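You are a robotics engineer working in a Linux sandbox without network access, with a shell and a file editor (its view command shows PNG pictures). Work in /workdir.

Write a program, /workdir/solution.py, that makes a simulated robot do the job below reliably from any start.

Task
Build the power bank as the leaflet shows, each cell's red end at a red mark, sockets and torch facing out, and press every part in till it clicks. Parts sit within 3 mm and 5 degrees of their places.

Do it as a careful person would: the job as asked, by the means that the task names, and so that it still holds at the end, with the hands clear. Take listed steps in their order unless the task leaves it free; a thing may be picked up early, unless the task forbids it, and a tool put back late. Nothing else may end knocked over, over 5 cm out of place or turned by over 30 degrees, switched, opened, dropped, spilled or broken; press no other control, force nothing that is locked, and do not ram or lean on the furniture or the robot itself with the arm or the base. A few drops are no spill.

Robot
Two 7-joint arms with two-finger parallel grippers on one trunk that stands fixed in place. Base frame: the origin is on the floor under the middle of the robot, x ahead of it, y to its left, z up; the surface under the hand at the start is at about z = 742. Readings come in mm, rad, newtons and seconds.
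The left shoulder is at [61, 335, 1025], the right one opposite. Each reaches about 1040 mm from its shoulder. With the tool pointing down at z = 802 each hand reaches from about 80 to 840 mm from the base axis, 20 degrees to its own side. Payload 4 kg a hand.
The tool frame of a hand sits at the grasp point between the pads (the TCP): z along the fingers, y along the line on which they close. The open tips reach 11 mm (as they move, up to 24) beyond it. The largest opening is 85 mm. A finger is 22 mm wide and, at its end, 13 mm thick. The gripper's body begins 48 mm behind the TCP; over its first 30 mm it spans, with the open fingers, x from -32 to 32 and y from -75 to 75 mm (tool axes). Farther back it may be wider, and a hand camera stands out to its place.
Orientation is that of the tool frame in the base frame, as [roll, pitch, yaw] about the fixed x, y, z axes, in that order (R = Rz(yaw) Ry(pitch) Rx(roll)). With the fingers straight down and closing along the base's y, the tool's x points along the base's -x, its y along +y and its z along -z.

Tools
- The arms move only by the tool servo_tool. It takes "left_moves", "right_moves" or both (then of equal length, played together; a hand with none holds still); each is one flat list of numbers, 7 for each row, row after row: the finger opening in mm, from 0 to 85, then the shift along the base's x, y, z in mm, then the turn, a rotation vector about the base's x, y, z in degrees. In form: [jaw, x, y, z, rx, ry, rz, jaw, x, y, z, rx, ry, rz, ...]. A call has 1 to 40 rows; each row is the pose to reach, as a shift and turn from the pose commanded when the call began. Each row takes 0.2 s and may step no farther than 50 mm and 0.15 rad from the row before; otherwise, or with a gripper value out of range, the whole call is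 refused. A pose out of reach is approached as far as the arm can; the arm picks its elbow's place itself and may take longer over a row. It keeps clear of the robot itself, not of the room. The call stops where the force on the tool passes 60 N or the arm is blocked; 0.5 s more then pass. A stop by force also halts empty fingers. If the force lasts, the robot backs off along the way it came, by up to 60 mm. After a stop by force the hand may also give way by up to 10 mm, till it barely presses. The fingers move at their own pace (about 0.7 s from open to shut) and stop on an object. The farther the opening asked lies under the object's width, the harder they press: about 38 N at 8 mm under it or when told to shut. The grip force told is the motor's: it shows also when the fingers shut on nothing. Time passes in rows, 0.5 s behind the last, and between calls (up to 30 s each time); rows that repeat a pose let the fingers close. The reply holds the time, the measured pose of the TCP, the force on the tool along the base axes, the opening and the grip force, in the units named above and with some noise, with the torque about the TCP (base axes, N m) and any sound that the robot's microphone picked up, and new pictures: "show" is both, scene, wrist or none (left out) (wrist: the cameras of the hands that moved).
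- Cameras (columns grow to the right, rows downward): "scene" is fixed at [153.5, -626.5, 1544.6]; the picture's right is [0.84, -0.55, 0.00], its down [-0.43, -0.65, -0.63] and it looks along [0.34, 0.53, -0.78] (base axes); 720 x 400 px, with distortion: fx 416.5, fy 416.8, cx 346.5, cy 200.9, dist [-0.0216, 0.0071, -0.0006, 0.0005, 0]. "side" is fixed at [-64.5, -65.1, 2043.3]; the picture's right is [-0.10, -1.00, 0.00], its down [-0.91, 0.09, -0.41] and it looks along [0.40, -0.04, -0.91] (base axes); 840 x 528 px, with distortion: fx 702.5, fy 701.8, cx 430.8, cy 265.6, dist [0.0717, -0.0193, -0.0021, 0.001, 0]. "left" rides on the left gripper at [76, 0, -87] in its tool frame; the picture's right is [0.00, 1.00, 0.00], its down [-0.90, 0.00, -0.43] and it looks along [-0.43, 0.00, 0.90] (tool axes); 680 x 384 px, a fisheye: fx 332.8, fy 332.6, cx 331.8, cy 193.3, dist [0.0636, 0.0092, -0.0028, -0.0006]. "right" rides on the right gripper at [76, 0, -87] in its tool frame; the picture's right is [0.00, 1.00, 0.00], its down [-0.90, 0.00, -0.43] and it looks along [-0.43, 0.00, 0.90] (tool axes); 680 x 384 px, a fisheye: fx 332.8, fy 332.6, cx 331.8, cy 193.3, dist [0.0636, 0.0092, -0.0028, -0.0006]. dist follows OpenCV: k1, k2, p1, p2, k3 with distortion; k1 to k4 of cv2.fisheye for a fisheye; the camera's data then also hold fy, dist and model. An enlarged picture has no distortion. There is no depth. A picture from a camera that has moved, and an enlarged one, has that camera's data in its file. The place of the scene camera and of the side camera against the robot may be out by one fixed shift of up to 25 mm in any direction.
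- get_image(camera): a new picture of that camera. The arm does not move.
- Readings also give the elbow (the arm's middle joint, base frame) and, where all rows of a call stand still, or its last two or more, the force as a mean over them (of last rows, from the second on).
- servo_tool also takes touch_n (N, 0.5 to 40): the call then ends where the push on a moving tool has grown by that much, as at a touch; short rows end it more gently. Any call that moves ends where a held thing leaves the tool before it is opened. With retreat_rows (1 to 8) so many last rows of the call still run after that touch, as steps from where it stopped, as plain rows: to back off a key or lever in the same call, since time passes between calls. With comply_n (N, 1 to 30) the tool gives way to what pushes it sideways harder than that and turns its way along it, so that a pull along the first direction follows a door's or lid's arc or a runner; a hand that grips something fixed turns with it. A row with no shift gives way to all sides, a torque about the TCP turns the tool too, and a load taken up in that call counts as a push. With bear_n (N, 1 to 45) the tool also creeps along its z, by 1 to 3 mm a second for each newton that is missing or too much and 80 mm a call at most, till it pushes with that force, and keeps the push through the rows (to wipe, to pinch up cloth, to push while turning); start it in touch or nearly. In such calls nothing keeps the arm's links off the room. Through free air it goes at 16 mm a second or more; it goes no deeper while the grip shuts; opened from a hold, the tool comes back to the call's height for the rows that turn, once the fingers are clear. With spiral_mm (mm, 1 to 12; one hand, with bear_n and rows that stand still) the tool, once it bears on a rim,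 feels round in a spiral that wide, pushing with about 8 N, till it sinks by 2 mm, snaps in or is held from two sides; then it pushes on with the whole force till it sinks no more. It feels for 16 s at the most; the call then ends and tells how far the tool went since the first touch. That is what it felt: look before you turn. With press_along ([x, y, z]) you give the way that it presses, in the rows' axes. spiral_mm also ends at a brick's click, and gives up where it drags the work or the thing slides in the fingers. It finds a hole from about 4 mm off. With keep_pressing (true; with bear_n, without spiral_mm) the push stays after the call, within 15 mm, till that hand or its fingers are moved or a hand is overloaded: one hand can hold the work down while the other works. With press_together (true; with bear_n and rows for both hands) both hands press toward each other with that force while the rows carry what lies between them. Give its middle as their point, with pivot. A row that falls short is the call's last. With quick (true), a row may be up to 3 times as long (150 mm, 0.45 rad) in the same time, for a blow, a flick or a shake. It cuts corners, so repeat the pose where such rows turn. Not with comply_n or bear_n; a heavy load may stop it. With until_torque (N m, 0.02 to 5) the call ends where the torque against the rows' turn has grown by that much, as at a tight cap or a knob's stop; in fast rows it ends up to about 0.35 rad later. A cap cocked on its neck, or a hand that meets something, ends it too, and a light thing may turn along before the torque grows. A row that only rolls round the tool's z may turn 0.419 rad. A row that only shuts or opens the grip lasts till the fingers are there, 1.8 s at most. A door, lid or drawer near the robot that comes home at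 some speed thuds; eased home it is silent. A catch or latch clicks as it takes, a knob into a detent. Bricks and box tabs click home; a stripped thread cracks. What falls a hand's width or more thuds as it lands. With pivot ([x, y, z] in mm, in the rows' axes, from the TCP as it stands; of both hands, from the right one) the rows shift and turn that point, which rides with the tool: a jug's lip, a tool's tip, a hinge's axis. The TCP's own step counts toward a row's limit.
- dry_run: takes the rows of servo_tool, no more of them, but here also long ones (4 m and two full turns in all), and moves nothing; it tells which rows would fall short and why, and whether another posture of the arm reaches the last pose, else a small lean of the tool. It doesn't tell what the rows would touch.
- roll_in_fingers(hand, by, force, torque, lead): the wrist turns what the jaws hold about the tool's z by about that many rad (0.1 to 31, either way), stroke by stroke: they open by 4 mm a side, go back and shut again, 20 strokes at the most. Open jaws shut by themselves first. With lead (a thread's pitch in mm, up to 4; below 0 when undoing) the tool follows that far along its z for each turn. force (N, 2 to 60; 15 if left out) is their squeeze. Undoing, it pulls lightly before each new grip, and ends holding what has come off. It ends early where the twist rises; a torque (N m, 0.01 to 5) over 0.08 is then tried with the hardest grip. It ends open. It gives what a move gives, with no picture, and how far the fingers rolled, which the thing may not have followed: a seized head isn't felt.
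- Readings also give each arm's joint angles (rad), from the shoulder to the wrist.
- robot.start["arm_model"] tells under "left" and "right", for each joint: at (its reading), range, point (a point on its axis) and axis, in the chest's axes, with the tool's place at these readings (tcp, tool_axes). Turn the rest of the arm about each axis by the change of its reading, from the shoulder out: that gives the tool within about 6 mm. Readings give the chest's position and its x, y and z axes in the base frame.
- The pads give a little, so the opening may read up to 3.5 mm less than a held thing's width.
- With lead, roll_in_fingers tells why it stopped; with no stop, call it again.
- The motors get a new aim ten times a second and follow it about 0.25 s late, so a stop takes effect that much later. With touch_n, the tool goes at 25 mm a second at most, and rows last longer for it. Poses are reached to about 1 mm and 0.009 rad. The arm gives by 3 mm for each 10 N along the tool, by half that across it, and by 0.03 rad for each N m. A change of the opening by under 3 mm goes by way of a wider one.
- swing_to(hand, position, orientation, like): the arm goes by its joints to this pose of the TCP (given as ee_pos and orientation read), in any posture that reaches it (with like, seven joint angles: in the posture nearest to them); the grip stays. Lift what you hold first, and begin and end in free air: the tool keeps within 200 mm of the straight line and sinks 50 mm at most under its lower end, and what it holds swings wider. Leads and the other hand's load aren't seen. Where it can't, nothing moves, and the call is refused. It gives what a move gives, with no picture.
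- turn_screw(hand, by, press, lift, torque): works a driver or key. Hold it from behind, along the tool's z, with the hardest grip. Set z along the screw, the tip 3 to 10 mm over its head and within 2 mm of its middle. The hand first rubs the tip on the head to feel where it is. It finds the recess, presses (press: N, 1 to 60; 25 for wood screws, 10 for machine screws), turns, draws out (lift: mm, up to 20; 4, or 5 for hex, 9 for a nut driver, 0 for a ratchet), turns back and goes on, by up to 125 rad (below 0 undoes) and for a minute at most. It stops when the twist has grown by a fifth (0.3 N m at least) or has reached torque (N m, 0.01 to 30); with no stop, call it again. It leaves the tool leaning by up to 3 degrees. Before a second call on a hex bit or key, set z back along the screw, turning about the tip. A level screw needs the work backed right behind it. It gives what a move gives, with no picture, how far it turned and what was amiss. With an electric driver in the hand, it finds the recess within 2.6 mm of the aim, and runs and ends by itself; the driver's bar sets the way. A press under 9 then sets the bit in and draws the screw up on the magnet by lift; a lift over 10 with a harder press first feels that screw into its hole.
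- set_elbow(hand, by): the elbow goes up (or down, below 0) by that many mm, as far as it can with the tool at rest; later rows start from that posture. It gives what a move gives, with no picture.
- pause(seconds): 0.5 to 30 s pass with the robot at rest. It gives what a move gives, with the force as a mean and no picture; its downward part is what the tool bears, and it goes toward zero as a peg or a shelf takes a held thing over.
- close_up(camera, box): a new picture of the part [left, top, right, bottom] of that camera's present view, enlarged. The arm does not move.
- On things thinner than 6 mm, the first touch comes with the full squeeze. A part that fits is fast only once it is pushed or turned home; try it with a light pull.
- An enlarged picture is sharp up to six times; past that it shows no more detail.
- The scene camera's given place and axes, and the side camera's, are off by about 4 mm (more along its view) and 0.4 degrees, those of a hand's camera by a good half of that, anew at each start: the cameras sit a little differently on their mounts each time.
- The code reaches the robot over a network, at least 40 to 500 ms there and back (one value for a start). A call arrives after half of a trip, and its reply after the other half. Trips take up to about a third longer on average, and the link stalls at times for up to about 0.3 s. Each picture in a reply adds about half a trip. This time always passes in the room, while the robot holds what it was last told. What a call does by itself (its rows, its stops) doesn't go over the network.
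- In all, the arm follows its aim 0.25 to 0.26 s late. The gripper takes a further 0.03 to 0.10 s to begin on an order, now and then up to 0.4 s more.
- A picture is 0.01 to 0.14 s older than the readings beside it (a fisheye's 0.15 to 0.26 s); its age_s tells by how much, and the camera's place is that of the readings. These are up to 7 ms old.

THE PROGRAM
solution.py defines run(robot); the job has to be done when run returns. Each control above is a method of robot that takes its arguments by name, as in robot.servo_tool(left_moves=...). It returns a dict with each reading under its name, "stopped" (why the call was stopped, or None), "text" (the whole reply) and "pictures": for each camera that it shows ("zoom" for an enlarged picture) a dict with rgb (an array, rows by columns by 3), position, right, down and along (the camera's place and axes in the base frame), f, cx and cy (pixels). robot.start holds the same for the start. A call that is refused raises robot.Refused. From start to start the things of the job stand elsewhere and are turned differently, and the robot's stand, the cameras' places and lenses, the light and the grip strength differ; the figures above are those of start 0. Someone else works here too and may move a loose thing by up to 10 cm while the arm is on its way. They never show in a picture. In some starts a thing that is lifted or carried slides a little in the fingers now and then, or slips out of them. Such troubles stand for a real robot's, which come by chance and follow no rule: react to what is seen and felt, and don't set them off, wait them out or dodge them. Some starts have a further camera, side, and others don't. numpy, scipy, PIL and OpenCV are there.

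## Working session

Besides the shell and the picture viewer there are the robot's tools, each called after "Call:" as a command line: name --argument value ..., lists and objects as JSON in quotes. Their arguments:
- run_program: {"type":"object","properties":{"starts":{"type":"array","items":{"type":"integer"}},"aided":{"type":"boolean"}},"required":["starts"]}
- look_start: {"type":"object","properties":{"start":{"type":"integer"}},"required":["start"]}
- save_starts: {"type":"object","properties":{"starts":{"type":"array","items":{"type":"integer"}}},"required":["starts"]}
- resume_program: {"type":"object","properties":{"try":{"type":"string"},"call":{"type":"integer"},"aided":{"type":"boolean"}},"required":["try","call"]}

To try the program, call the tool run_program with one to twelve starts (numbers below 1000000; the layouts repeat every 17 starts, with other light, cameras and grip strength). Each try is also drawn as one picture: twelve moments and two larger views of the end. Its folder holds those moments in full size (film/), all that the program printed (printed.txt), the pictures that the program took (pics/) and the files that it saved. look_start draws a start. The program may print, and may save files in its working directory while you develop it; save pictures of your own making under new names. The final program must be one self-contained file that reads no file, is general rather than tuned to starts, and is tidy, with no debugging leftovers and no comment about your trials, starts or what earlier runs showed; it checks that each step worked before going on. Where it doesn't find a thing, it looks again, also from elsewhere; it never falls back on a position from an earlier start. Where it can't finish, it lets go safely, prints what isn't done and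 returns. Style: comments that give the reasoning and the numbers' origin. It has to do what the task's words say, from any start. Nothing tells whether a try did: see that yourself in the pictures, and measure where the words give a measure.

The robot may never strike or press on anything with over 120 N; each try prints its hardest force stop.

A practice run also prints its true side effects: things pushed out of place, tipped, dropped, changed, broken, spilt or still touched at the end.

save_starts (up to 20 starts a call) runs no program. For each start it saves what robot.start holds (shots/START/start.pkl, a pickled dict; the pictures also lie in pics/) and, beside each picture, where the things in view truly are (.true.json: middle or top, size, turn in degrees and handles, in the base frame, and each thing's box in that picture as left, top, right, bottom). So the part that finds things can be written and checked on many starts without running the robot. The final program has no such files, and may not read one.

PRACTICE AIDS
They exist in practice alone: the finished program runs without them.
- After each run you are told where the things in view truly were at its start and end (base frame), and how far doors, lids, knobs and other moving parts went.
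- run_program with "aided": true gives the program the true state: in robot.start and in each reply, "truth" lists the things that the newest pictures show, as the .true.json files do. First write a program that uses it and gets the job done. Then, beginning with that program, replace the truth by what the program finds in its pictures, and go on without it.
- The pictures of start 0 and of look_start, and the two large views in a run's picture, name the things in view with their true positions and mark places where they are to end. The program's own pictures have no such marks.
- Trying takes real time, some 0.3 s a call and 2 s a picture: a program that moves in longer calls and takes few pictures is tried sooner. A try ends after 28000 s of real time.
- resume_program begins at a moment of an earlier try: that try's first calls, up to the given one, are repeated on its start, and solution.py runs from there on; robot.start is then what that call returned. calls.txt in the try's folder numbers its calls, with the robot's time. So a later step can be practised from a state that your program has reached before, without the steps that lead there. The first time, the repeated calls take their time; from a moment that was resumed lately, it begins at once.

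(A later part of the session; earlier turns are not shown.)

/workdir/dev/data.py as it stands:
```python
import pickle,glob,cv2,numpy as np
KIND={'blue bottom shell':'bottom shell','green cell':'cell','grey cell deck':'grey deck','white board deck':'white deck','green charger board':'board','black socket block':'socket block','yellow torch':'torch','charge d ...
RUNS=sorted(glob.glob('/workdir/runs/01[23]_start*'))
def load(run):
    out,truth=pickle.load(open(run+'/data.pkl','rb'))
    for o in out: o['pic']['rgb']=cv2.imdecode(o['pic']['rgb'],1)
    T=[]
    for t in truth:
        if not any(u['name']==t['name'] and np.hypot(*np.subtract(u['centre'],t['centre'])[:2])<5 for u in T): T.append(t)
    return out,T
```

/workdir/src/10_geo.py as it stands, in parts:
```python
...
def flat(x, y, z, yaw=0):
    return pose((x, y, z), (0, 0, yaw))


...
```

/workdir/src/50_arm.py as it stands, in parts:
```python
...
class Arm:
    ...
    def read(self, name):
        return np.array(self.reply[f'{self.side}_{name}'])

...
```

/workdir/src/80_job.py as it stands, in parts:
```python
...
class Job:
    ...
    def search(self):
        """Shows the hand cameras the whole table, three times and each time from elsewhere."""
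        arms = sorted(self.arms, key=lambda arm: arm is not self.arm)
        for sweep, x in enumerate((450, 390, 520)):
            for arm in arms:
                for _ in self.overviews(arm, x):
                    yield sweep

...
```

```bash
cd /workdir && cat dev/slips.py; ls runs | awk -F_ '{print $1}' | uniq -c | tr '\n' ' '; echo; grep -c "slipped" runs/*/trace.txt | grep -v ':0'; ls runs/019_start144; grep -n -A14 "slipped" runs/019_start144/trace.txt | cut -c1-220 | head -90
```

```text
import pickle,numpy as np,glob,sys
for run in sorted(sum([glob.glob('/workdir/runs/'+a) for a in sys.argv[1:]],[])):
    log,F=pickle.load(open(run+'/log.pkl','rb'));t0=None;tr=open(run+'/trace.txt').read().split('\n')
    for i,(n,k,r) in enumerate(log):
        if n!='servo_tool': continue
        s='left' if 'left_moves' in k else 'right';m=np.reshape(k[s+'_moves'],(-1,7))
        if len(m)==2 and abs(m).max()<1e-6: t0=r['clock'];p0=np.array(r[s+'_ee_pos']);w=r[s+'_opening'];i0=i
        if r.get('stopped') and 'left the tool' in r['stopped']:
            kind=[l for l in tr if '=====' in l and int(l[1:].split()[0])<=i][-1].split('===== ')[1].split(' (')[0]
            print(run[-12:],i+1,kind,'w',w,'calls',i-i0,f"t {r['clock']-t0:.1f}",r['stopped'][8:18],len(m),'moved',(np.array(r[s+'_ee_pos'])-p0).round(),'op',r[s+'_opening'],r.get('heard'))
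      1 002       1 003       1 004       1 005       1 006       1 007       1 008       1 009       1 010       1 011       4 012      12 013       2 014       2 015       2 016      12 017      12 018      12 019 
runs/016_start105/trace.txt:3
runs/017_start120/trace.txt:1
runs/017_start123/trace.txt:1
runs/017_start127/trace.txt:1
runs/017_start128/trace.txt:3
runs/017_start131/trace.txt:1
runs/017_start132/trace.txt:1
runs/018_start105/trace.txt:1
runs/018_start128/trace.txt:1
runs/018_start133/trace.txt:1
runs/018_start135/trace.txt:1
runs/018_start139/trace.txt:2
runs/019_start142/trace.txt:5
runs/019_start143/trace.txt:3
runs/019_start144/trace.txt:5
runs/019_start145/trace.txt:8
runs/019_start146/trace.txt:5
runs/019_start147/trace.txt:7
runs/019_start148/trace.txt:5
runs/019_start151/trace.txt:1
runs/019_start152/trace.txt:5
runs/019_start153/trace.txt:1
calls.txt
film
film.png
log.pkl
pics
printed.txt
solution.py
trace.txt
133:[196 419] TROUBLE in go the part slipped out of the fingers
134-[196 419] recover
135-[202 426]    fit stack m0.81 [261.12  43.48 741.8 ] y-100.1 t0.0 d [0.14 0.8  0.3 ] [-0.01 -0.01 -0.09] pic [202]
136-[206 432]    fit cell m0.99 [383.52 140.23 741.13] y39.7 t4.0 d [-0.61  0.01 -0.37] [-0.   -3.99 -0.32] pic [206]
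137-[206 432]    fit cell m0.06 [383.5  140.12 741.81] y-140.1 t2.3 d [0.7  0.06 0.31] [ 0.    2.31 -0.1 ] pic [206]
138-[206 432]    fit cell m0.05 [383.72 140.29 741.98] y-140.2 t3.9 d [0.42 0.07 0.48] [ 0.    3.95 -0.23] pic [206]
139-[206 432]    fit cell m0.05 [384.04 140.63 741.69] y-140.8 t10.0 d [4.81 0.01 1.03] [ 0.01 -8.04 -0.78] pic [206]
140-[206 432]    fit cell m0.06 [382.49 139.22 742.06] y-139.4 t5.2 d [-2.8  0.1  0.6] [ 0.03 12.8   0.57] pic [206]
141-[206 432]   scan - [] + [('cell', '[383.52 140.23 741.13] y39.7 t4.0')]
142-[206 432] ===== cell (-35.5, 11, 2.7) try 1 fast 1 1
143-[206 432] pick
144-[206 432]   plan left [  0. 180.   0.   6.   0.   0.   0.   0.] [312.98 301.7  744.54] y84.6 t1.1 ov 0.0 tool [  1.  -0. 274.]
145-[209 440]    fit cell m0.99 [312.45 302.17 745.37] y85.0 t2.7 d [0.44 0.57 0.82] [-0.   -1.54  0.46] pic [209]
146-[209 440]   plan left [  0. 180.   0.   6.   0.   0.   0.   0.] [312.45 302.17 745.37] y85.0 t2.7 ov 0.0 tool [  3.  -0. 276.]
147-[211 446]    feel 5 free tool-goal [-0.02 -0.32 -1.3 ] z 801.1 F [-0.4 -0.8 -0.3]
--
154:[218 456] TROUBLE in go the part slipped out of the fingers
155-[218 456] recover
156-[219 458]    STOPPED stopped in row 3 (left hand): the held thing left the tool; the commanded pose is now the measured one
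157-[219 458] TROUBLE in go the left arm was stopped on its way
158-[219 458] recover
159-[225 465]    fit stack m0.97 [260.73  44.9  741.42] y-100.0 t0.0 d [-1.33 -0.63 -0.08] [ 0.   -0.    0.08] pic [225]
160-[229 470]    fit cell m0.87 [312.86 300.89 744.11] y84.8 t1.0 d [ 0.75 -0.74  2.61] [ 0.01 -1.    4.84] pic [229]
161-[229 470]    fit cell m0.00 [312.81 300.13 744.55] y-95.0 t0.7 d [0.02 0.82 3.05] [-0.07 -0.7   4.95] pic [229]
162-[229 470]    fit cell m0.00 [312.76 300.02 744.79] y-95.0 t1.5 d [0.13 0.79 3.29] [-0.37 -1.43  4.97] pic [229]
163-[229 470]    fit cell m0.00 [313.15 302.7  744.58] y-95.7 t8.9 d [1.5  0.71 2.99] [-0.46 -9.09  4.26] pic [229]
164-[229 470]    fit cell m0.04 [312.35 296.85 745.5 ] y-94.5 t10.2 d [-0.54  0.95  3.48] [-0.2   7.82  5.49] pic [229]
165-[229 470]   scan - [] + [('cell', '[312.86 300.89 744.11] y84.8 t1.0')]
166-[229 470] ===== cell (-35.5, 11, 2.7) try 3 fast 1 1
167-[229 470] pick
168-[229 470]   plan left [  0. 180.   0.   6.   0.   0.   0.   0.] [380.17 420.99 739.  ] y-7.0 t0.9 ov 0.0 tool [  0.   1. 158.]
--
215:[287 584] TROUBLE in go the part slipped out of the fingers
216-[287 584] recover
217-[291 590]    tidy 1 [ 10.  21. -43. 111.  17.  55.  32.] [ 17.  19. -34. 111.  13.  54.  37.] [ 201.  312. 1421.]
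218-[293 591]    fit stack m0.86 [257.94  43.69 741.67] y-98.3 t0.0 d [0.54 0.01 0.17] [-0.   -0.01 -0.02] pic [293]
219-[297 597]    fit cell m0.94 [322.99 101.07 739.25] y-80.7 t0.9 d [-2.27 -0.63 -2.25] [-0.   -0.86 -0.65] pic [297]
220-[297 597]    fit cell m0.04 [322.99 101.02 739.33] y99.3 t1.3 d [ 2.22  0.63 -2.17] [ 0.01  1.31 -0.67] pic [297]
221-[297 597]    fit cell m0.05 [323.01 101.1  738.92] y99.3 t1.7 d [ 2.29  0.61 -2.58] [ 0.03  1.73 -0.7 ] pic [297]
222-[297 597]    fit cell m0.04 [323.02 101.   739.33] y99.2 t3.1 d [ 7.67  0.61 -0.53] [ -0.01 -14.87  -0.81] pic [297]
223-[297 597]    fit cell m0.03 [322.82 102.37 738.4 ] y99.9 t7.1 d [-2.49  0.57 -3.35] [-0.   10.92 -0.14] pic [297]
224-[297 597]   scan - [] + [('cell', '[322.99 101.07 739.25] y-80.7 t0.9')]
225-[297 597] ===== cell (35.5, -11, 2.7) try 1 fast 2 2
226-[297 597] pick
227-[297 597]   plan left [  0. 180.   0.   6.   0.   0.   0.   0.] [322.99 101.07 739.25] y-80.7 t0.9 ov 0.2 tool [ -1.  -0. 141.]
228-[300 604]    fit cell m0.99 [323.48 101.14 739.17] y-80.7 t0.1 d [ 0.01  0.5  -0.09] [ 0.    0.75 -0.  ] pic [300]
229-[300 604]   plan left [  0. 180.   0.   6.   0.   0.   0.   0.] [323.48 101.14 739.17] y-80.7 t0.1 ov 0.4 tool [ -0.  -0. 141.]
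--
244:[317 632] TROUBLE in go the part slipped out of the fingers
245-[317 632] recover
246-[323 639]    fit stack m0.96 [257.66  43.91 741.58] y-98.3 t0.0 d [ 0.13 -0.63  0.08] [ 0.   -0.01  0.1 ] pic [323]
247-[327 645]    fit cell m0.96 [313.08  51.88 738.13] y-98.8 t0.5 d [-3.66  2.48 -3.37] [ 0.   -0.45  1.18] pic [327]
248-[327 645]    fit cell m0.05 [313.32  52.2  737.47] y81.4 t0.2 d [ 4.02 -2.67 -4.03] [ 0.01 -0.18  1.44] pic [327]
249-[327 645]    fit cell m0.05 [313.81  52.94 736.04] y81.7 t1.3 d [ 4.83 -3.01 -5.46] [ 0.01 -1.27  1.65] pic [327]
250-[327 645]    fit cell m0.04 [313.06  51.81 738.04] y81.0 t1.4 d [ 9.39 -2.48 -1.32] [  0.04 -16.6    1.01] pic [327]
251-[327 645]    fit cell m0.03 [314.63  54.29 734.05] y83.0 t6.6 d [-1.23 -3.59 -8.33] [ 0.01 11.41  3.01] pic [327]
252-[327 645]   scan - [] + [('cell', '[312.83  51.52 739.  ] y-98.8 t0.5')]
253-[327 645] ===== cell (35.5, -11, 2.7) try 2 fast 2 2
254-[327 645] pick
255-[327 645]   plan left [  0. 180.   0.   6.   0.   0.   0.   0.] [535.61 226.81 741.47] y-125.7 t1.3 ov 0.0 tool [-1.  1. 66.]
256-[330 654]    fit cell m0.98 [535.57 226.53 740.76] y-125.2 t1.5 d [ 0.24  0.14 -0.71] [-0.   -0.15  0.45] pic [330]
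257-[330 654]   plan left [  0. 180.   0.   6.   0.   0.   0.   0.] [535.57 226.53 740.76] y-125.2 t1.5 ov 0.0 tool [-1.  1. 67.]
258-[332 659]    feel 5 free tool-goal [ 0.49 -0.61 -0.04] z 797.8 F [0.8 0.3 0.1]
--
465:[543 1059] TROUBLE in go the part slipped out of the fingers
466-[543 1059] recover
467-[549 1066]    fit stack m0.65 [253.6   44.15 741.72] y-98.7 t0.0 d [-0.72  0.33  0.22] [ 0.01 -0.   -0.04] pic [549]
468-[551 1070]   scan - [] + []
469-[555 1082]    fit stack m0.94 [253.03  43.64 741.83] y-98.8 t0.0 d [ 0.59 -0.49  0.33] [-0.01 -0.01 -0.07] pic [555]
470-[557 1085]   scan - [] + []
471-[560 1100]    fit stack m0.85 [253.54  43.51 741.58] y-98.8 t0.0 d [0.04 0.52 0.08] [ 0.03  0.01 -0.05] pic [560]
472-[562 1103]   scan - [] + []
473-[562 1103] ===== cell (35.5, 11, 24.8) try 1 fast 8 8
474-[562 1103] pick
475-[562 1103] find
476-[565 1113]   scan - [] + []
477-[569 1119]   scan - [] + []
478-[572 1124]   scan - [] + []
479-[575 1128]   scan - [] + []
```

```bash
cd /workdir && cat > dev/rolls.py <<'E'
import sys,re;sys.path[:0]=['/workdir/dev']
from lib import *
for run in sorted(sum([glob.glob('/workdir/runs/'+a) for a in sys.argv[1:]],[])):
    log,F=pickle.load(open(run+'/log.pkl','rb'));tr=open(run+'/trace.txt').read().split('\n')
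    for j,l in enumerate(tr):
        if 'TROUBLE' in l and 'slipped' in l:
            i=int(l[1:].split()[0]);kind=[l for l in tr[:j] if '=====' in l][-1].split('===== ')[1].split(' (')[0]
            if kind!='cell': continue
            forced=[m for m in tr[max(0,j-5):j] if 'DROP' in m]
            c=i-2 if forced else i-1
            n,k,r=log[c];s='left' if 'left_moves' in k else 'right';m=np.reshape(k[s+'_moves'],(-1,7));p0=np.array(log[c-1][2].get(s+'_ee_pos',[np.nan]*3))
            q=c-1
            while s+'_ee_pos' not in log[q][2]: q-=1
            p0=np.array(log[q][2][s+'_ee_pos'])
            row=int(re.search(r'row (\d+)',forced[0]).group(1))+1 if forced else int(re.search(r'row (\d+)',r['stopped']).group(1))-1 if r.get('stopped') and 'row' in r['stopped'] else len(m)-1
            row=min(row,len(m)-1)
            v=(m[row,1:4]-m[max(row-1,0),1:4])*5;yaw=np.degrees(log[q][2][s+'_orientation'][2])+m[row,6]
            R=flat(0,0,0,yaw)[:3,:3];new=next((t for t in tr[j:j+400] if 'scan -' in t and "+ [('cell'" in t),None)
            at=p0+m[row,1:4]
            if new: a=np.array(re.search(r"\+ \[\('cell', '\[([^\]]*)\]",new).group(1).split(),float);d=(a-at)@R
            else: d=None
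            print(run[-12:],i,'forced' if forced else 'NATURAL',row,len(m),'at',at.round(),'v(along,across)',(v@R)[:2].round(),'d',None if d is None else d[:2].round())
E
python3 dev/rolls.py '018*' '019*' '017*' '016*'
```

```text
016_start105 341 NATURAL 16 40 at [372. 198. 840.] v(along,across) [ 25. -46.] d None
016_start105 357 NATURAL 20 31 at [374.  86. 839.] v(along,across) [-59. -18.] d None
016_start105 459 NATURAL 14 19 at [355. -18. 839.] v(along,across) [-84.  42.] d None
017_start128 160 NATURAL 8 11 at [350.  35. 819.] v(along,across) [ 32. -29.] d None
017_start128 318 NATURAL 15 28 at [443.  81. 836.] v(along,across) [-102.   32.] d None
017_start132 431 NATURAL 10 39 at [491. 388. 948.] v(along,across) [-34.   2.] d None
018_start128 708 NATURAL 14 24 at [359. -94. 809.] v(along,across) [-75. -50.] d None
019_start142 348 forced 26 32 at [381. 164. 808.] v(along,across) [ 40. -49.] d [-27.  48.]
019_start142 461 forced 10 16 at [283.   9. 820.] v(along,across) [0. 0.] d [ 0. -1.]
019_start142 494 forced 5 11 at [598. 397. 810.] v(along,across) [13.  3.] d [  2. -23.]
019_start143 237 forced 4 10 at [371. 160. 809.] v(along,across) [ 22. -14.] d [-4.  5.]
019_start143 404 forced 22 28 at [414. 102. 807.] v(along,across) [ -5. -52.] d [  31. -134.]
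019_start144 196 forced 23 29 at [344. 174. 809.] v(along,across) [-18. -20.] d [ 15. -49.]
019_start144 218 NATURAL 3 4 at [313. 301. 785.] v(along,across) [0. 0.] d [-0. -0.]
019_start144 287 NATURAL 39 40 at [324.  79. 805.] v(along,across) [13.  2.] d [-22.  -3.]
019_start144 317 forced 5 11 at [271.  34. 809.] v(along,across) [ 58. -56.] d [-23.  39.]
019_start144 543 NATURAL 28 40 at [306. 158. 807.] v(along,across) [ 69. -16.] d None
019_start145 354 NATURAL 19 40 at [410. 173. 807.] v(along,across) [-19. -49.] d [16. 55.]
019_start145 414 forced 20 26 at [345. 182. 809.] v(along,across) [  9. -63.] d [-11.  12.]
019_start145 438 forced 8 14 at [345. 164. 807.] v(along,across) [ 14. -43.] d [ 4. 17.]
019_start145 468 forced 9 15 at [354. -61. 822.] v(along,across) [ 24. -24.] d [-8. 15.]
019_start145 497 forced 5 11 at [370. -26. 822.] v(along,across) [ 62. -63.] d [-17.  19.]
019_start146 195 NATURAL 3 4 at [241.  20. 780.] v(along,across) [0. 0.] d [-1. -0.]
019_start146 293 NATURAL 15 40 at [314. 209. 808.] v(along,across) [-32. -16.] d [33. 10.]
019_start146 323 forced 10 16 at [331. -38. 801.] v(along,across) [0. 0.] d [-0.  2.]
019_start146 346 forced 13 19 at [261.  37. 810.] v(along,across) [-8. -8.] d [31.  2.]
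019_start146 615 forced 17 23 at [244. 232. 813.] v(along,across) [-25. -38.] d None
019_start147 175 forced 14 20 at [392. 128. 807.] v(along,across) [-22. -32.] d [ 26. -78.]
019_start147 201 forced 8 14 at [414. 217. 807.] v(along,across) [ 62. -40.] d [-15.  21.]
019_start147 232 forced 9 15 at [423.  -5. 809.] v(along,across) [ 9. -9.] d [-8. -3.]
019_start147 328 forced 21 27 at [389.  99. 807.] v(along,across) [-17. -21.] d [7. 5.]
019_start147 350 NATURAL 8 12 at [380.  91. 807.] v(along,across) [-11. -16.] d [ 9. 22.]
019_start148 384 NATURAL 14 40 at [563. 190. 808.] v(along,across) [-24.  13.] d [ 23. -12.]
019_start148 407 forced 17 23 at [546. 170. 809.] v(along,across) [-32.   2.] d [ 5. 23.]
019_start151 489 NATURAL 25 28 at [363.  -2. 808.] v(along,across) [ 6. -0.] d [-46.   3.]
019_start152 230 forced 5 11 at [464.  -6. 808.] v(along,across) [62. 41.] d [-10. -55.]
019_start152 870 forced 7 13 at [499.  -5. 824.] v(along,across) [0. 0.] d [-16.  -0.]
019_start153 202 forced 4 10 at [ 411. -148.  811.] v(along,across) [ 2. 24.] d None
```

```bash
cd /workdir && awk -F'[][ ]' '$2>=528 && $2<=551' runs/019_start144/trace.txt | cut -c1-230; echo; awk -F'[][ ]' '$2>=188 && $2<=212' runs/019_start153/trace.txt | cut -c1-230; python3 - <<'E'
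import pickle,numpy as np
np.set_printoptions(precision=1,suppress=True,linewidth=170)
for run,cs in (('019_start144',(542,543)),('019_start153',(200,201,202))):
    log,F=pickle.load(open(f'runs/{run}/log.pkl','rb'))
    for c in cs:
        n,k,r=log[c-1];s='left' if 'left_moves' in k else 'right'
        print(run,c,n,r['clock'],r[s+'_ee_pos'],r[s+'_orientation'],r[s+'_opening'],r.get('heard'),r.get('stopped'))
        if n=='servo_tool': print(np.reshape(k[s+'_moves'],(-1,7))[::3])
E
```

```text
[530 1023]    fit stack m0.96 [253.16  43.49 741.65] y-98.7 t0.0 d [0.06 0.08 0.15] [-0.   -0.01  0.04] pic [530]
[530 1023] ===== cell (35.5, 11, 24.8) try 0 fast 8 8
[530 1023] pick
[530 1023]   plan left [  3.8 180.    0.    6.  -10.    8.    0.    0. ] [235.11 423.83 739.  ] y71.3 t1.4 ov 0.0 tool [ -6.  10. 224.]
[533 1035]    fit cell m0.77 [231.99 420.18 732.58] y72.4 t1.7 d [-4.62  1.78 -6.31] [0.   3.1  1.15] pic [533]
[533 1035]   plan left [  2.8 180.    0.    6.   -5.    8.    0.    0. ] [233.57 422.9  739.  ] y72.4 t1.7 ov 0.0 tool [ -4.  10. 227.]
[535 1041]    feel 5 free tool-goal [ 0.52 -0.27 -1.75] z 794.3 F [0.2 0.1 0.1]
[535 1041]    settle 1.2 n 0 [ 0.52 -0.27 -1.75] [0.04 0.05 0.06]
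[538 1043]    fit cell m0.71 [232.19 420.28 734.93] y72.2 t1.2 d [-2.79  0.52 -4.15] [ 0.   -0.48 -0.16] pic [538]
[538 1043]    fit cell m0.73 [232.11 420.12 734.74] y72.3 t1.3 d [-2.97  0.55 -4.35] [ 0.   -0.38 -0.15] pic [538]
[538 1043]    fit cell m0.74 [232.07 420.03 734.64] y72.3 t1.4 d [ 3.37  0.56 -4.33] [  0.01 -18.31  -0.13] pic [538]
[538 1043]    fit cell m0.71 [232.17 420.24 734.87] y72.2 t1.2 d [-8.94  0.53 -2.43] [-0.01 17.53 -0.16] pic [538]
[538 1043]    fit cell m0.66 [233.63 423.15 737.86] y71.9 t1.0 d [ 0.41  0.05 -1.13] [ 0.   -2.17 -0.38] pic [538, 533]
[539 1046]    settle 1 n 1 [ 0.66 -0.61 -0.67] [-0.02  0.29  0.14]
[540 1049]    feel 4 free tool-goal [ 0.46 -0.25 -0.81] z 767.8 F [-1.  -0.6 -0.6]
[541 1050]    grip 0 18.6 F [ 0.6 -0.5 -0.8]
[542 1052] carry
[543 1059]    STOPPED stopped in row 29 (left hand): the held thing left the tool; the commanded pose is now the measured one
[543 1059] TROUBLE in go the part slipped out of the fingers
[543 1059] recover
[549 1066]    fit stack m0.65 [253.6   44.15 741.72] y-98.7 t0.0 d [-0.72  0.33  0.22] [ 0.01 -0.   -0.04] pic [549]
[551 1070]   scan - [] + []

[188 386]    feel 5 free tool-goal [ 0.58 -0.97  1.39] z 804.1 F [0.  0.1 1. ]
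[189 387]    settle 1.2 n 1 [-0.32 -0.07  1.29] [ 0.35 -0.1  -0.05]
[191 388]    fit cell m0.97 [472.32 100.24 745.02] y-102.8 t1.0 d [-0.76 -0.24 -0.62] [-0.    1.42 -0.1 ] pic [191]
[191 388]    fit cell m0.97 [472.29  99.64 745.75] y-102.8 t1.7 d [0.6  0.1  0.72] [ 0.   -0.75  0.02] pic [191, 186]
[191 388]    settle 1 n 0 [-0.06  0.41  1.09] [-0.3   0.04  0.02]
[192 392]    feel 4 free tool-goal [-1.18 -0.18  0.58] z 775.4 F [-0.3 -0.2  0.7]
[193 393]    grip 0 18.0 F [ 0.8 -0.4  1.6]
[194 395] carry
[196 402]    tidy 1 [ 38.  49. -27.  83.  25.  54.  78.] [52. 46. -2. 84.  2. 50. 95.] [ 314.  142. 1303.]
[198 403]    fit bottom shell m0.90 [ 385.28 -174.84  742.16] y-149.5 t0.1 d [-0.25 -0.37  0.36] [ 0.   -0.   -0.04] pic [198]
[200 405]    fit cell m0.94 [ 389.93 -101.52  777.39] y-149.4 t1.4 d [-1.19 -0.42 -1.84] [ 0.02  1.23 -0.  ] pic [200]
[200 405]   seated [ 410.33 -147.84  776.22] y-149.5 t1.2 load [-0.9   0.42 31.71] y0.0 t1.2
[200 405] place
[200 405] DROP cell row 3 at [ 410. -148.  811.]
[202 410]    HEARD thud
[202 410] TROUBLE in go the part slipped out of the fingers
[202 410] recover
[208 417]    fit bottom shell m0.99 [ 385.5  -176.13  741.79] y-149.7 t0.0 d [ 0.46  1.23 -0.01] [ 0.   -0.   -0.15] pic [208]
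[212 425]    fit grey deck m0.12 [ 504.7 -105.6  741.9] y-105.3 t0.2 d [-1.16  0.43  0.1 ] [-0.08  0.13 -1.25] pic [212]
[212 425]    fit grey deck m0.12 [ 509.5  -109.76  741.5 ] y89.9 t0.5 d [-1.72 -6.09 -0.3 ] [-0.38  0.37 13.93] pic [212]
019_start144 542 servo_tool 1051.8 [241.7, 423.8, 789.4] [-3.0, 0.064, 1.269] 18.4 None None
[[ 0.   0.8  0.1  5.4 -0.  -0.  -0. ]
 [ 0.   3.4  0.5 21.7  0.  -0.  -0. ]]
019_start144 543 servo_tool 1059.0 [296.4, 189.8, 807.0] [-3.136, 0.07, -0.887] 0.1 None stopped in row 29 (left hand): the held thing left the tool; the commanded pose is now the measured one
[[   0.     0.     0.     4.7    0.    -0.     0. ]
 [   0.     0.1   -0.6   18.9   -0.    -0.    -0.3]
 [   0.     2.2   -9.2   18.8   -0.6   -0.4   -4.9]
 [   0.     7.2  -27.2   18.7   -1.7   -1.   -14.6]
 [   0.    17.3  -52.9   18.6   -3.2   -1.9  -28.9]
 [   0.    25.2  -86.1   18.5   -4.8   -2.7  -46.9]
 [   0.    29.7 -123.7   18.3   -6.5   -3.3  -67.4]
 [   0.    39.6 -165.    18.1   -7.9   -3.4  -89.1]
 [   0.    50.1 -208.5   17.9   -9.1   -2.8 -110.6]
 [   0.    60.5 -251.8   18.    -9.9   -1.5 -130.4]
 [   0.    69.9 -290.9   20.   -10.5    0.3 -147.1]
 [   0.    77.2 -321.2   17.6  -10.9    2.1 -159.4]
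 [   0.    82.1 -341.9   17.4  -11.2    3.6 -167.4]
 [   0.    83.8 -349.    17.3  -11.3    4.2 -170.2]]Traceback (most recent call last):
  File "<stdin>", line 7, in <module>
KeyError: 'clock'
```

View /workdir/runs/019_start144/film.png

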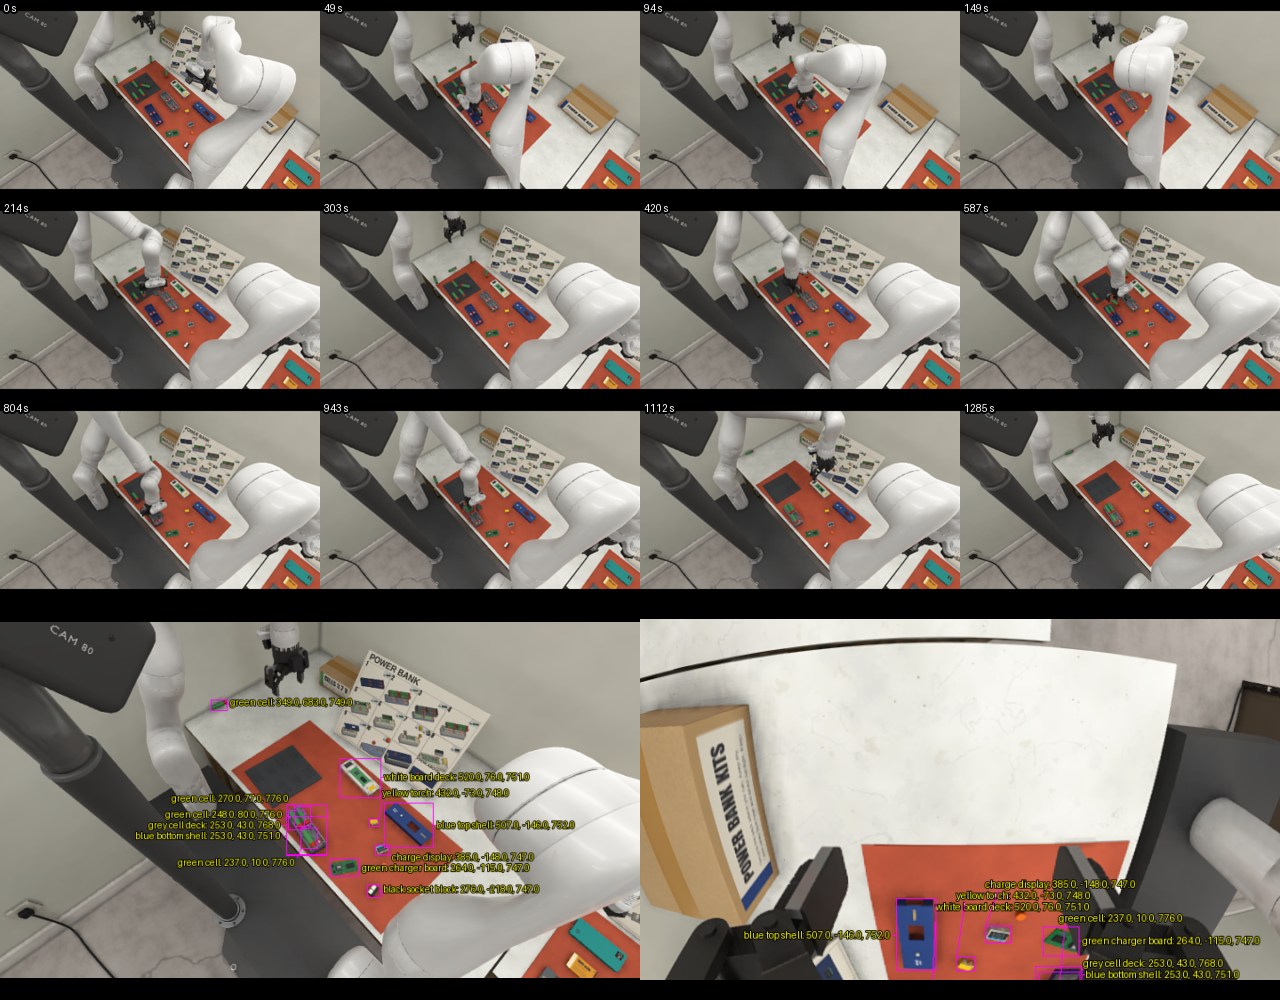

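```bash
cd /workdir && head -40 runs/019_start149/trace.txt | cut -c1-200; echo; head -30 runs/019_start150/trace.txt | cut -c1-200; echo; grep -n "button" runs/019_start151/trace.txt | tail -42 | cut -c1-200
```

```text
[0 0] drops True
[4 28] find_stack
[9 39]    fit bottom shell m0.73 [326.2  -39.46 741.96] y9.7 t0.0 d [ 1.9  -2.3  -0.04] [ 0.01 -0.04  1.7 ] pic [9]
[9 39]    fit bottom shell m0.13 [325.35 -39.8  742.53] y-170.3 t0.0 d [-1.01  2.52  0.53] [-0.    0.01  1.68] pic [9]
[11 50]    feel 2 touch tool-goal [-0.3  -0.14 14.8 ] z 782.9 F [-0.4 -0.4 -0.1]
[12 52] level 741.8
[15 56]    fit bottom shell m0.99 [328.74 -36.55 741.33] y9.7 t0.0 d [ 2.99  2.44 -0.47] [ 0.02 -0.    0.02] pic [15]
[18 62]    fit bottom shell m0.95 [327.36 -38.65 741.6 ] y9.7 t0.1 d [ 1.28  0.61 -0.2 ] [0.07 0.07 0.02] pic [18]
[20 70]    tidy 1 [ 35.  33. -30. 107.  23.  46. -79.] [ 41.  31. -22. 107.  16.  45. -73.] [ 250. -206. 1379.]
[22 71]    fit bottom shell m0.95 [328.79 -33.97 740.69] y9.5 t0.3 d [ 3.48  4.98 -1.11] [-0.01  0.27 -0.16] pic [22]
[25 79]    tidy 2 [ 21.  28. -36. 118.  25.  41. -25.] [ 36.  24. -14. 118.   9.  38.  -8.] [ 246. -270. 1395.]
[27 80]    fit bottom shell m0.98 [326.21 -30.22 741.2 ] y9.6 t0.1 d [ 1.57  9.11 -0.6 ] [-0.07 -0.04 -0.08] pic [27]
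[29 87]    tidy 1 [ 20.  32. -27. 107.  20.  45.  40.] [ 27.  31. -17. 107.  12.  44.  47.] [ 272. -258. 1380.]
[31 88]    fit bottom shell m0.29 [323.16 -35.36 741.55] y9.6 t0.0 d [-2.3   4.56 -0.25] [-0.01  0.   -0.06] pic [31]
[31 88] find_stack
[37 105]    fit bottom shell m0.71 [326.41 -39.08 741.96] y9.7 t0.0 d [ 2.06 -2.68 -0.04] [ 0.01 -0.04  1.68] pic [37]
[37 105]    fit bottom shell m0.13 [325.54 -39.41 742.43] y-170.4 t0.0 d [-1.15  2.88  0.43] [-0.    0.01  1.65] pic [37]
[39 117]    feel 2 touch tool-goal [-0.21 -0.82 14.6 ] z 782.7 F [-0.4 -0.2  0.2]
[40 119] level 741.6
[44 125]    fit bottom shell m0.99 [328.97 -36.53 741.42] y9.7 t0.0 d [ 2.95  2.08 -0.18] [0.03 0.03 0.06] pic [44]
[48 132]    fit bottom shell m0.95 [327.32 -38.72 741.48] y9.7 t0.1 d [ 0.95  0.2  -0.12] [ 0.06  0.09 -0.02] pic [48]
[51 139]    fit bottom shell m0.96 [328.78 -33.74 740.47] y9.5 t0.3 d [ 3.23  4.87 -1.13] [ 0.    0.3  -0.15] pic [51]
[54 146]    fit bottom shell m0.25 [326.92 -34.96 741.15] y9.7 t0.0 d [ 1.19  3.97 -0.45] [ 0.02 -0.01  0.06] pic [54]
[54 146] find_stack
[59 160]    fit bottom shell m0.71 [326.16 -39.63 741.84] y9.7 t0.0 d [ 1.86 -2.31 -0.16] [ 0.01 -0.04  1.72] pic [59]
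[59 160]    fit bottom shell m0.13 [325.28 -39.93 742.25] y-170.3 t0.0 d [-0.95  2.48  0.25] [-0.    0.01  1.7 ] pic [59]
[61 172]    feel 2 touch tool-goal [-0.06  0.73 14.8 ] z 782.9 F [-0.9  0.1  0.8]
[62 174] level 741.8
[65 178]    fit bottom shell m0.99 [328.69 -36.4  741.32] y9.7 t0.0 d [ 3.04  2.76 -0.48] [ 0.01 -0.01 -0.06] pic [65]
[68 184]    fit bottom shell m0.95 [327.41 -38.69 741.66] y9.7 t0.1 d [ 1.39  0.71 -0.14] [0.07 0.11 0.02] pic [68]
[71 192]    fit bottom shell m0.95 [328.75 -33.65 740.44] y9.6 t0.3 d [ 3.56  5.46 -1.36] [-0.    0.31 -0.16] pic [71]
[75 200]    fit bottom shell m0.98 [326.2  -30.34 741.35] y9.7 t0.1 d [ 1.6   9.15 -0.45] [-0.08 -0.05  0.  ] pic [75]
[78 208]    tidy 2 [ 17.  33. -32. 107.  23.  46.  37.] [ 27.  30. -17. 107.  12.  44.  47.] [ 280. -266. 1380.]
[80 209]    fit bottom shell m0.27 [323.12 -35.58 741.44] y9.7 t0.0 d [-2.32  4.5  -0.36] [-0.01 -0.   -0.04] pic [80]
[80 209] find_stack
[86 226]    fit bottom shell m0.73 [325.91 -39.18 741.82] y9.7 t0.0 d [ 1.52 -2.86 -0.18] [ 0.01 -0.04  1.69] pic [86]
[86 226]    fit bottom shell m0.13 [325.01 -39.52 742.38] y-170.3 t0.0 d [-0.59  3.07  0.38] [-0.    0.01  1.67] pic [86]
[88 237]    feel 2 touch tool-goal [ 0.29  0.38 14.6 ] z 782.7 F [0.1 0.5 0.4]
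[89 239] level 741.6
[92 244]    fit bottom shell m0.99 [329.03 -36.7  741.39] y9.7 t0.0 d [ 3.49  1.92 -0.21] [ 0.01  0.01 -0.02] pic [92]

[0 0] drops True
[4 28] find_stack
[10 38]    fit bottom shell m0.50 [398.31 -74.01 738.51] y85.0 t0.0 d [-0.7  -2.39 -3.49] [-0.    0.01  1.05] pic [10]
[10 38]    fit bottom shell m0.08 [398.05 -74.03 737.69] y-95.0 t0.0 d [ 0.75  2.14 -4.31] [-0.   -0.    1.02] pic [10]
[12 52]    feel 2 touch tool-goal [-0.11 -0.09 10.1 ] z 778.2 F [ 0.2 -0.1 -1. ]
[13 54] level 737.1
[17 60]    fit bottom shell m0.50 [400.39 -73.39 739.86] y85.0 t0.0 d [ 0.8  -2.03  2.76] [-0.02  0.02 -0.05] pic [17]
[20 65]    fit bottom shell m0.42 [399.76 -73.43 739.34] y85.1 t0.0 d [ 0.71 -1.4   2.24] [0.  0.  0.1] pic [20]
[23 73]    fit bottom shell m0.44 [400.29 -72.71 739.71] y85.1 t0.1 d [ 1.47 -1.86  2.61] [-0.03  0.1   0.07] pic [23]
[25 79]    tidy 1 [ 16.  30. -29. 113.  21.  41. -20.] [ 21.  29. -21. 113.  16.  40. -14.] [ 263. -279. 1394.]
[27 80]    fit bottom shell m0.47 [400.96 -70.29 741.56] y85.1 t0.0 d [ 3.94 -2.32  4.46] [0.01 0.04 0.06] pic [27]
[29 87]    tidy 1 [  6.  38. -34. 102.  27.  49.  35.] [ 21.  33. -11. 102.   8.  45.  51.] [ 318. -310. 1363.]
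[33 90]    fit bottom shell m0.54 [399.35 -69.26 741.43] y85.1 t0.0 d [ 4.83 -0.63  4.33] [ 0.02 -0.02  0.05] pic [33]
[35 98]    tidy 1 [  6.  32. -32. 111.  24.  44. 106.] [ 12.  30. -23. 111.  17.  42. 113.] [ 280. -313. 1384.]
[37 99]    fit bottom shell m0.40 [397.02 -70.85 741.88] y85.0 t0.0 d [3.05 1.55 4.78] [-0.01  0.03 -0.  ] pic [37]
[37 99] find_stack
[41 116]    tidy 2 [  62.   30.   41.   84.  -20.   73. -109.] [  52.   28.   23.   84.  -11.   71. -117.] [ 169. -143. 1385.]
[46 121]    fit bottom shell m0.50 [398.55 -74.17 738.49] y85.1 t0.0 d [-0.26 -2.59 -3.51] [-0.    0.01  1.07] pic [46]
[46 121]    fit bottom shell m0.07 [398.38 -74.18 737.97] y-95.0 t0.0 d [ 0.28  2.42 -4.03] [-0.   -0.    1.02] pic [46]
[48 135]    feel 2 touch tool-goal [-0.25  0.37 10.1 ] z 778.2 F [1.2 0.7 0.4]
[49 137] level 737.1
[52 142]    fit bottom shell m0.51 [400.25 -73.15 739.61] y85.0 t0.0 d [ 1.17 -1.61  2.51] [-0.03  0.02 -0.02] pic [52]
[56 149]    fit bottom shell m0.40 [399.9  -73.17 739.03] y85.2 t0.1 d [ 1.12 -1.26  1.93] [ 0.01 -0.1   0.17] pic [56]
[56 149] find_stack
[61 157]    fit bottom shell m0.50 [398.36 -74.19 738.52] y85.1 t0.0 d [-1.58 -2.54 -3.48] [-0.    0.    1.06] pic [61]
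[61 157]    fit bottom shell m0.07 [398.15 -74.25 737.83] y-95.0 t0.0 d [ 1.65  2.34 -4.17] [-0.   -0.    1.04] pic [61]
[63 171]    feel 2 touch tool-goal [-0.06 -0.61 10.  ] z 778.1 F [-0.8 -0.1  0.3]
[64 172] level 737.0
[67 178]    fit bottom shell m0.51 [399.59 -72.9  739.47] y85.0 t0.0 d [ 1.39 -1.11  2.47] [-0.03  0.01 -0.04] pic [67]
[70 183]    fit bottom shell m0.42 [399.39 -73.38 739.46] y85.2 t0.0 d [ 0.89 -0.95  2.46] [-0.   -0.04  0.14] pic [70]

928:[888 1868]    fit button m0.09 [435.57 -75.03 823.99] y91.2 t0.5 d [-1.94 -0.2   0.6 ] [ 0.01 -0.33 -0.  ] pic [888]
929:[888 1868]    fit button m0.14 [435.61 -73.62 827.8 ] y91.3 t11.1 d [ 0.56 -0.24  0.76] [ 0.01 -0.84  0.  ] pic [888]
930:[888 1868]    fit button m0.04 [435.36 -71.49 828.77] y91.2 t11.1 d [ 0.68 -0.03  0.79] [ 0.    1.01 -0.  ] pic [888]
931:[888 1868] TROUBLE in check_both the button has moved in the fingers
939:[900 1888] ===== button (-30, 0, 64) try 1 fast 15 15
942:[903 1896]    fit button m0.94 [517.04 -74.01 743.41] y0.0 t0.2 d [-0.22 -1.47  0.42] [ 0.03 -0.04 -0.  ] pic [903]
946:[908 1903]    fit button m0.87 [518.68 -74.09 743.86] y0.0 t0.1 d [ 1.64 -0.08  0.45] [ 0.02 -0.01 -0.  ] pic [908]
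947:[908 1903]    fit button m0.86 [517.18 -74.12 741.81] y-0.0 t0.1 d [-1.5  -0.02 -2.05] [0.03 0.05 0.  ] pic [908, 903]
954:[918 1921]    fit button m0.21 [512.19 -78.8  779.45] y91.1 t0.4 d [ 1.37 -0.16  1.14] [ 0.    0.46 -0.  ] pic [918]
955:[918 1921]    fit button m0.21 [512.11 -79.43 778.62] y91.1 t0.9 d [ 5.73 -0.08  0.31] [-0.  1.  0.] pic [918]
956:[918 1921]    fit button m0.20 [512.14 -78.27 780.15] y91.1 t0.4 d [-3.1  -0.13  1.84] [ 0.   -0.29  0.  ] pic [918]
957:[918 1921]    fit button m0.16 [512.33 -81.33 775.98] y91.1 t0.2 d [-1.17 -0.25  1.67] [ 0.   -0.02 -0.  ] pic [918]
958:[918 1921]    fit button m0.26 [512.09 -79.44 779.44] y91.1 t10.6 d [ 1.84 -0.05  1.29] [-0.   -1.24 -0.  ] pic [918]
959:[918 1921]    fit button m0.10 [512.14 -77.89 780.11] y91.1 t10.0 d [ 1.26 -0.13  1.54] [ 0.    2.12 -0.  ] pic [918]
963:[923 1928]    fit button m0.10 [436.44 -70.95 828.79] y91.1 t0.3 d [0.53 0.01 0.93] [-0.    0.14  0.  ] pic [923]
964:[923 1928]    fit button m0.04 [436.4  -75.07 827.4 ] y91.1 t0.3 d [ 1.41  0.12 -0.42] [-0.    0.18  0.  ] pic [923]
965:[923 1928]    fit button m0.10 [436.44 -70.42 829.51] y91.1 t0.4 d [-3.95 -0.    1.62] [-0.   -0.38  0.  ] pic [923]
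966:[923 1928]    fit button m0.07 [436.52 -73.4  824.5 ] y91.1 t0.3 d [-1.95 -0.04  0.65] [-0.   -0.25 -0.  ] pic [923]
967:[923 1928]    fit button m0.11 [436.3  -71.9  828.31] y91.1 t11.3 d [0.58 0.17 0.66] [-0.01 -0.72 -0.  ] pic [923]
968:[923 1928]    fit button m0.04 [436.39 -69.92 829.08] y91.1 t11.0 d [0.65 0.04 0.81] [-0.    0.99  0.  ] pic [923]
969:[923 1928] TROUBLE in check_both the button has moved in the fingers
977:[935 1948] ===== button (-30, 0, 64) try 2 fast 15 15
980:[938 1954]    fit button m0.96 [358.37 -72.96 743.13] y-0.0 t0.2 d [-0.09 -1.09  0.48] [ 0.01 -0.06 -0.  ] pic [938]
984:[943 1961]    fit button m0.56 [359.88 -73.17 743.8 ] y-0.0 t0.1 d [ 1.51 -0.21  0.67] [-0.01 -0.03 -0.  ] pic [943]
985:[943 1961]    fit button m0.59 [360.52 -73.15 744.87] y-0.0 t0.1 d [ 2.15 -0.19  1.75] [ 0.06 -0.3  -0.  ] pic [943]
986:[943 1961]    fit button m0.62 [360.76 -73.15 746.32] y-0.0 t7.9 d [ 3.75 -0.19  4.17] [ -0.08 -10.21  -0.  ] pic [943]
987:[943 1961]    fit button m0.55 [360.86 -73.13 744.55] y0.0 t9.2 d [ 0.33 -0.17  0.98] [ 0.33  8.67 -0.  ] pic [943]
988:[943 1961]    fit button m0.58 [360.55 -73.09 744.9 ] y-0.1 t0.9 d [ 2.17 -2.05  2.11] [-17.05  -0.44  -0.07] pic [943]
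989:[943 1961]    fit button m0.58 [360.47 -73.23 744.79] y-0.1 t1.0 d [2.09 1.7  1.9 ] [17.05 -0.19 -0.12] pic [943]
990:[943 1961]    fit button m0.54 [358.41 -73.09 741.92] y-0.0 t0.1 d [-1.47  0.09 -1.89] [ 0.08 -0.01  0.  ] pic [943, 938]
996:[952 1976]    fit button m0.32 [364.59 -88.35 780.47] y-28.7 t0.2 d [ 1.51 -0.12  1.25] [0.   0.34 0.  ] pic [952]
997:[952 1976]    fit button m0.32 [364.03 -88.01 779.61] y-28.7 t0.7 d [ 5.86 -0.09  0.4 ] [0.   0.83 0.  ] pic [952]
998:[952 1976]    fit button m0.32 [364.98 -88.57 781.09] y-28.7 t0.3 d [-3.03 -0.13  1.88] [ 0.   -0.22  0.  ] pic [952]
999:[952 1976]    fit button m0.31 [362.63 -87.29 776.92] y-28.7 t0.1 d [-0.72 -0.14  1.71] [ 0.    0.16 -0.  ] pic [952]
1000:[952 1976]    fit button m0.38 [363.85 -87.96 780.16] y-28.7 t10.7 d [ 1.84 -0.13  1.22] [ 0.   -1.15  0.  ] pic [952]
1001:[952 1976]    fit button m0.24 [365.29 -88.74 780.99] y-28.7 t10.1 d [ 1.26 -0.13  1.38] [ 0.    2.02 -0.  ] pic [952]
1005:[958 1984]    fit button m0.30 [436.03 -72.63 829.12] y-29.2 t0.3 d [ 0.47 -0.06  0.83] [ 0.    0.07 -0.  ] pic [958]
1006:[958 1984]    fit button m0.30 [435.47 -72.28 828.25] y-29.2 t0.3 d [ 4.8  -0.03 -0.01] [-0.    0.62  0.  ] pic [958]
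1007:[958 1984]    fit button m0.29 [436.45 -72.86 829.76] y-29.2 t0.9 d [-4.05 -0.06  1.43] [ 0.   -0.57  0.  ] pic [958]
1008:[958 1984]    fit button m0.24 [433.84 -71.26 825.66] y-29.2 t0.6 d [-2.16  0.07  1.39] [-0.   -0.23 -0.  ] pic [958]
1009:[958 1984]    fit button m0.33 [435.39 -72.31 829.03] y-29.2 t10.5 d [ 0.67 -0.1   1.12] [ 0.   -1.12  0.  ] pic [958]
1010:[958 1984]    fit button m0.23 [436.95 -73.18 829.94] y-29.2 t10.3 d [ 0.71 -0.1   1.07] [ 0.    2.02 -0.  ] pic [958]
```

```bash
cd /workdir && python3 dev/show.py 019_start151 918.0 923.0 958.0 943.0 019_start150 10.0 17
```

```text
(no output)
```

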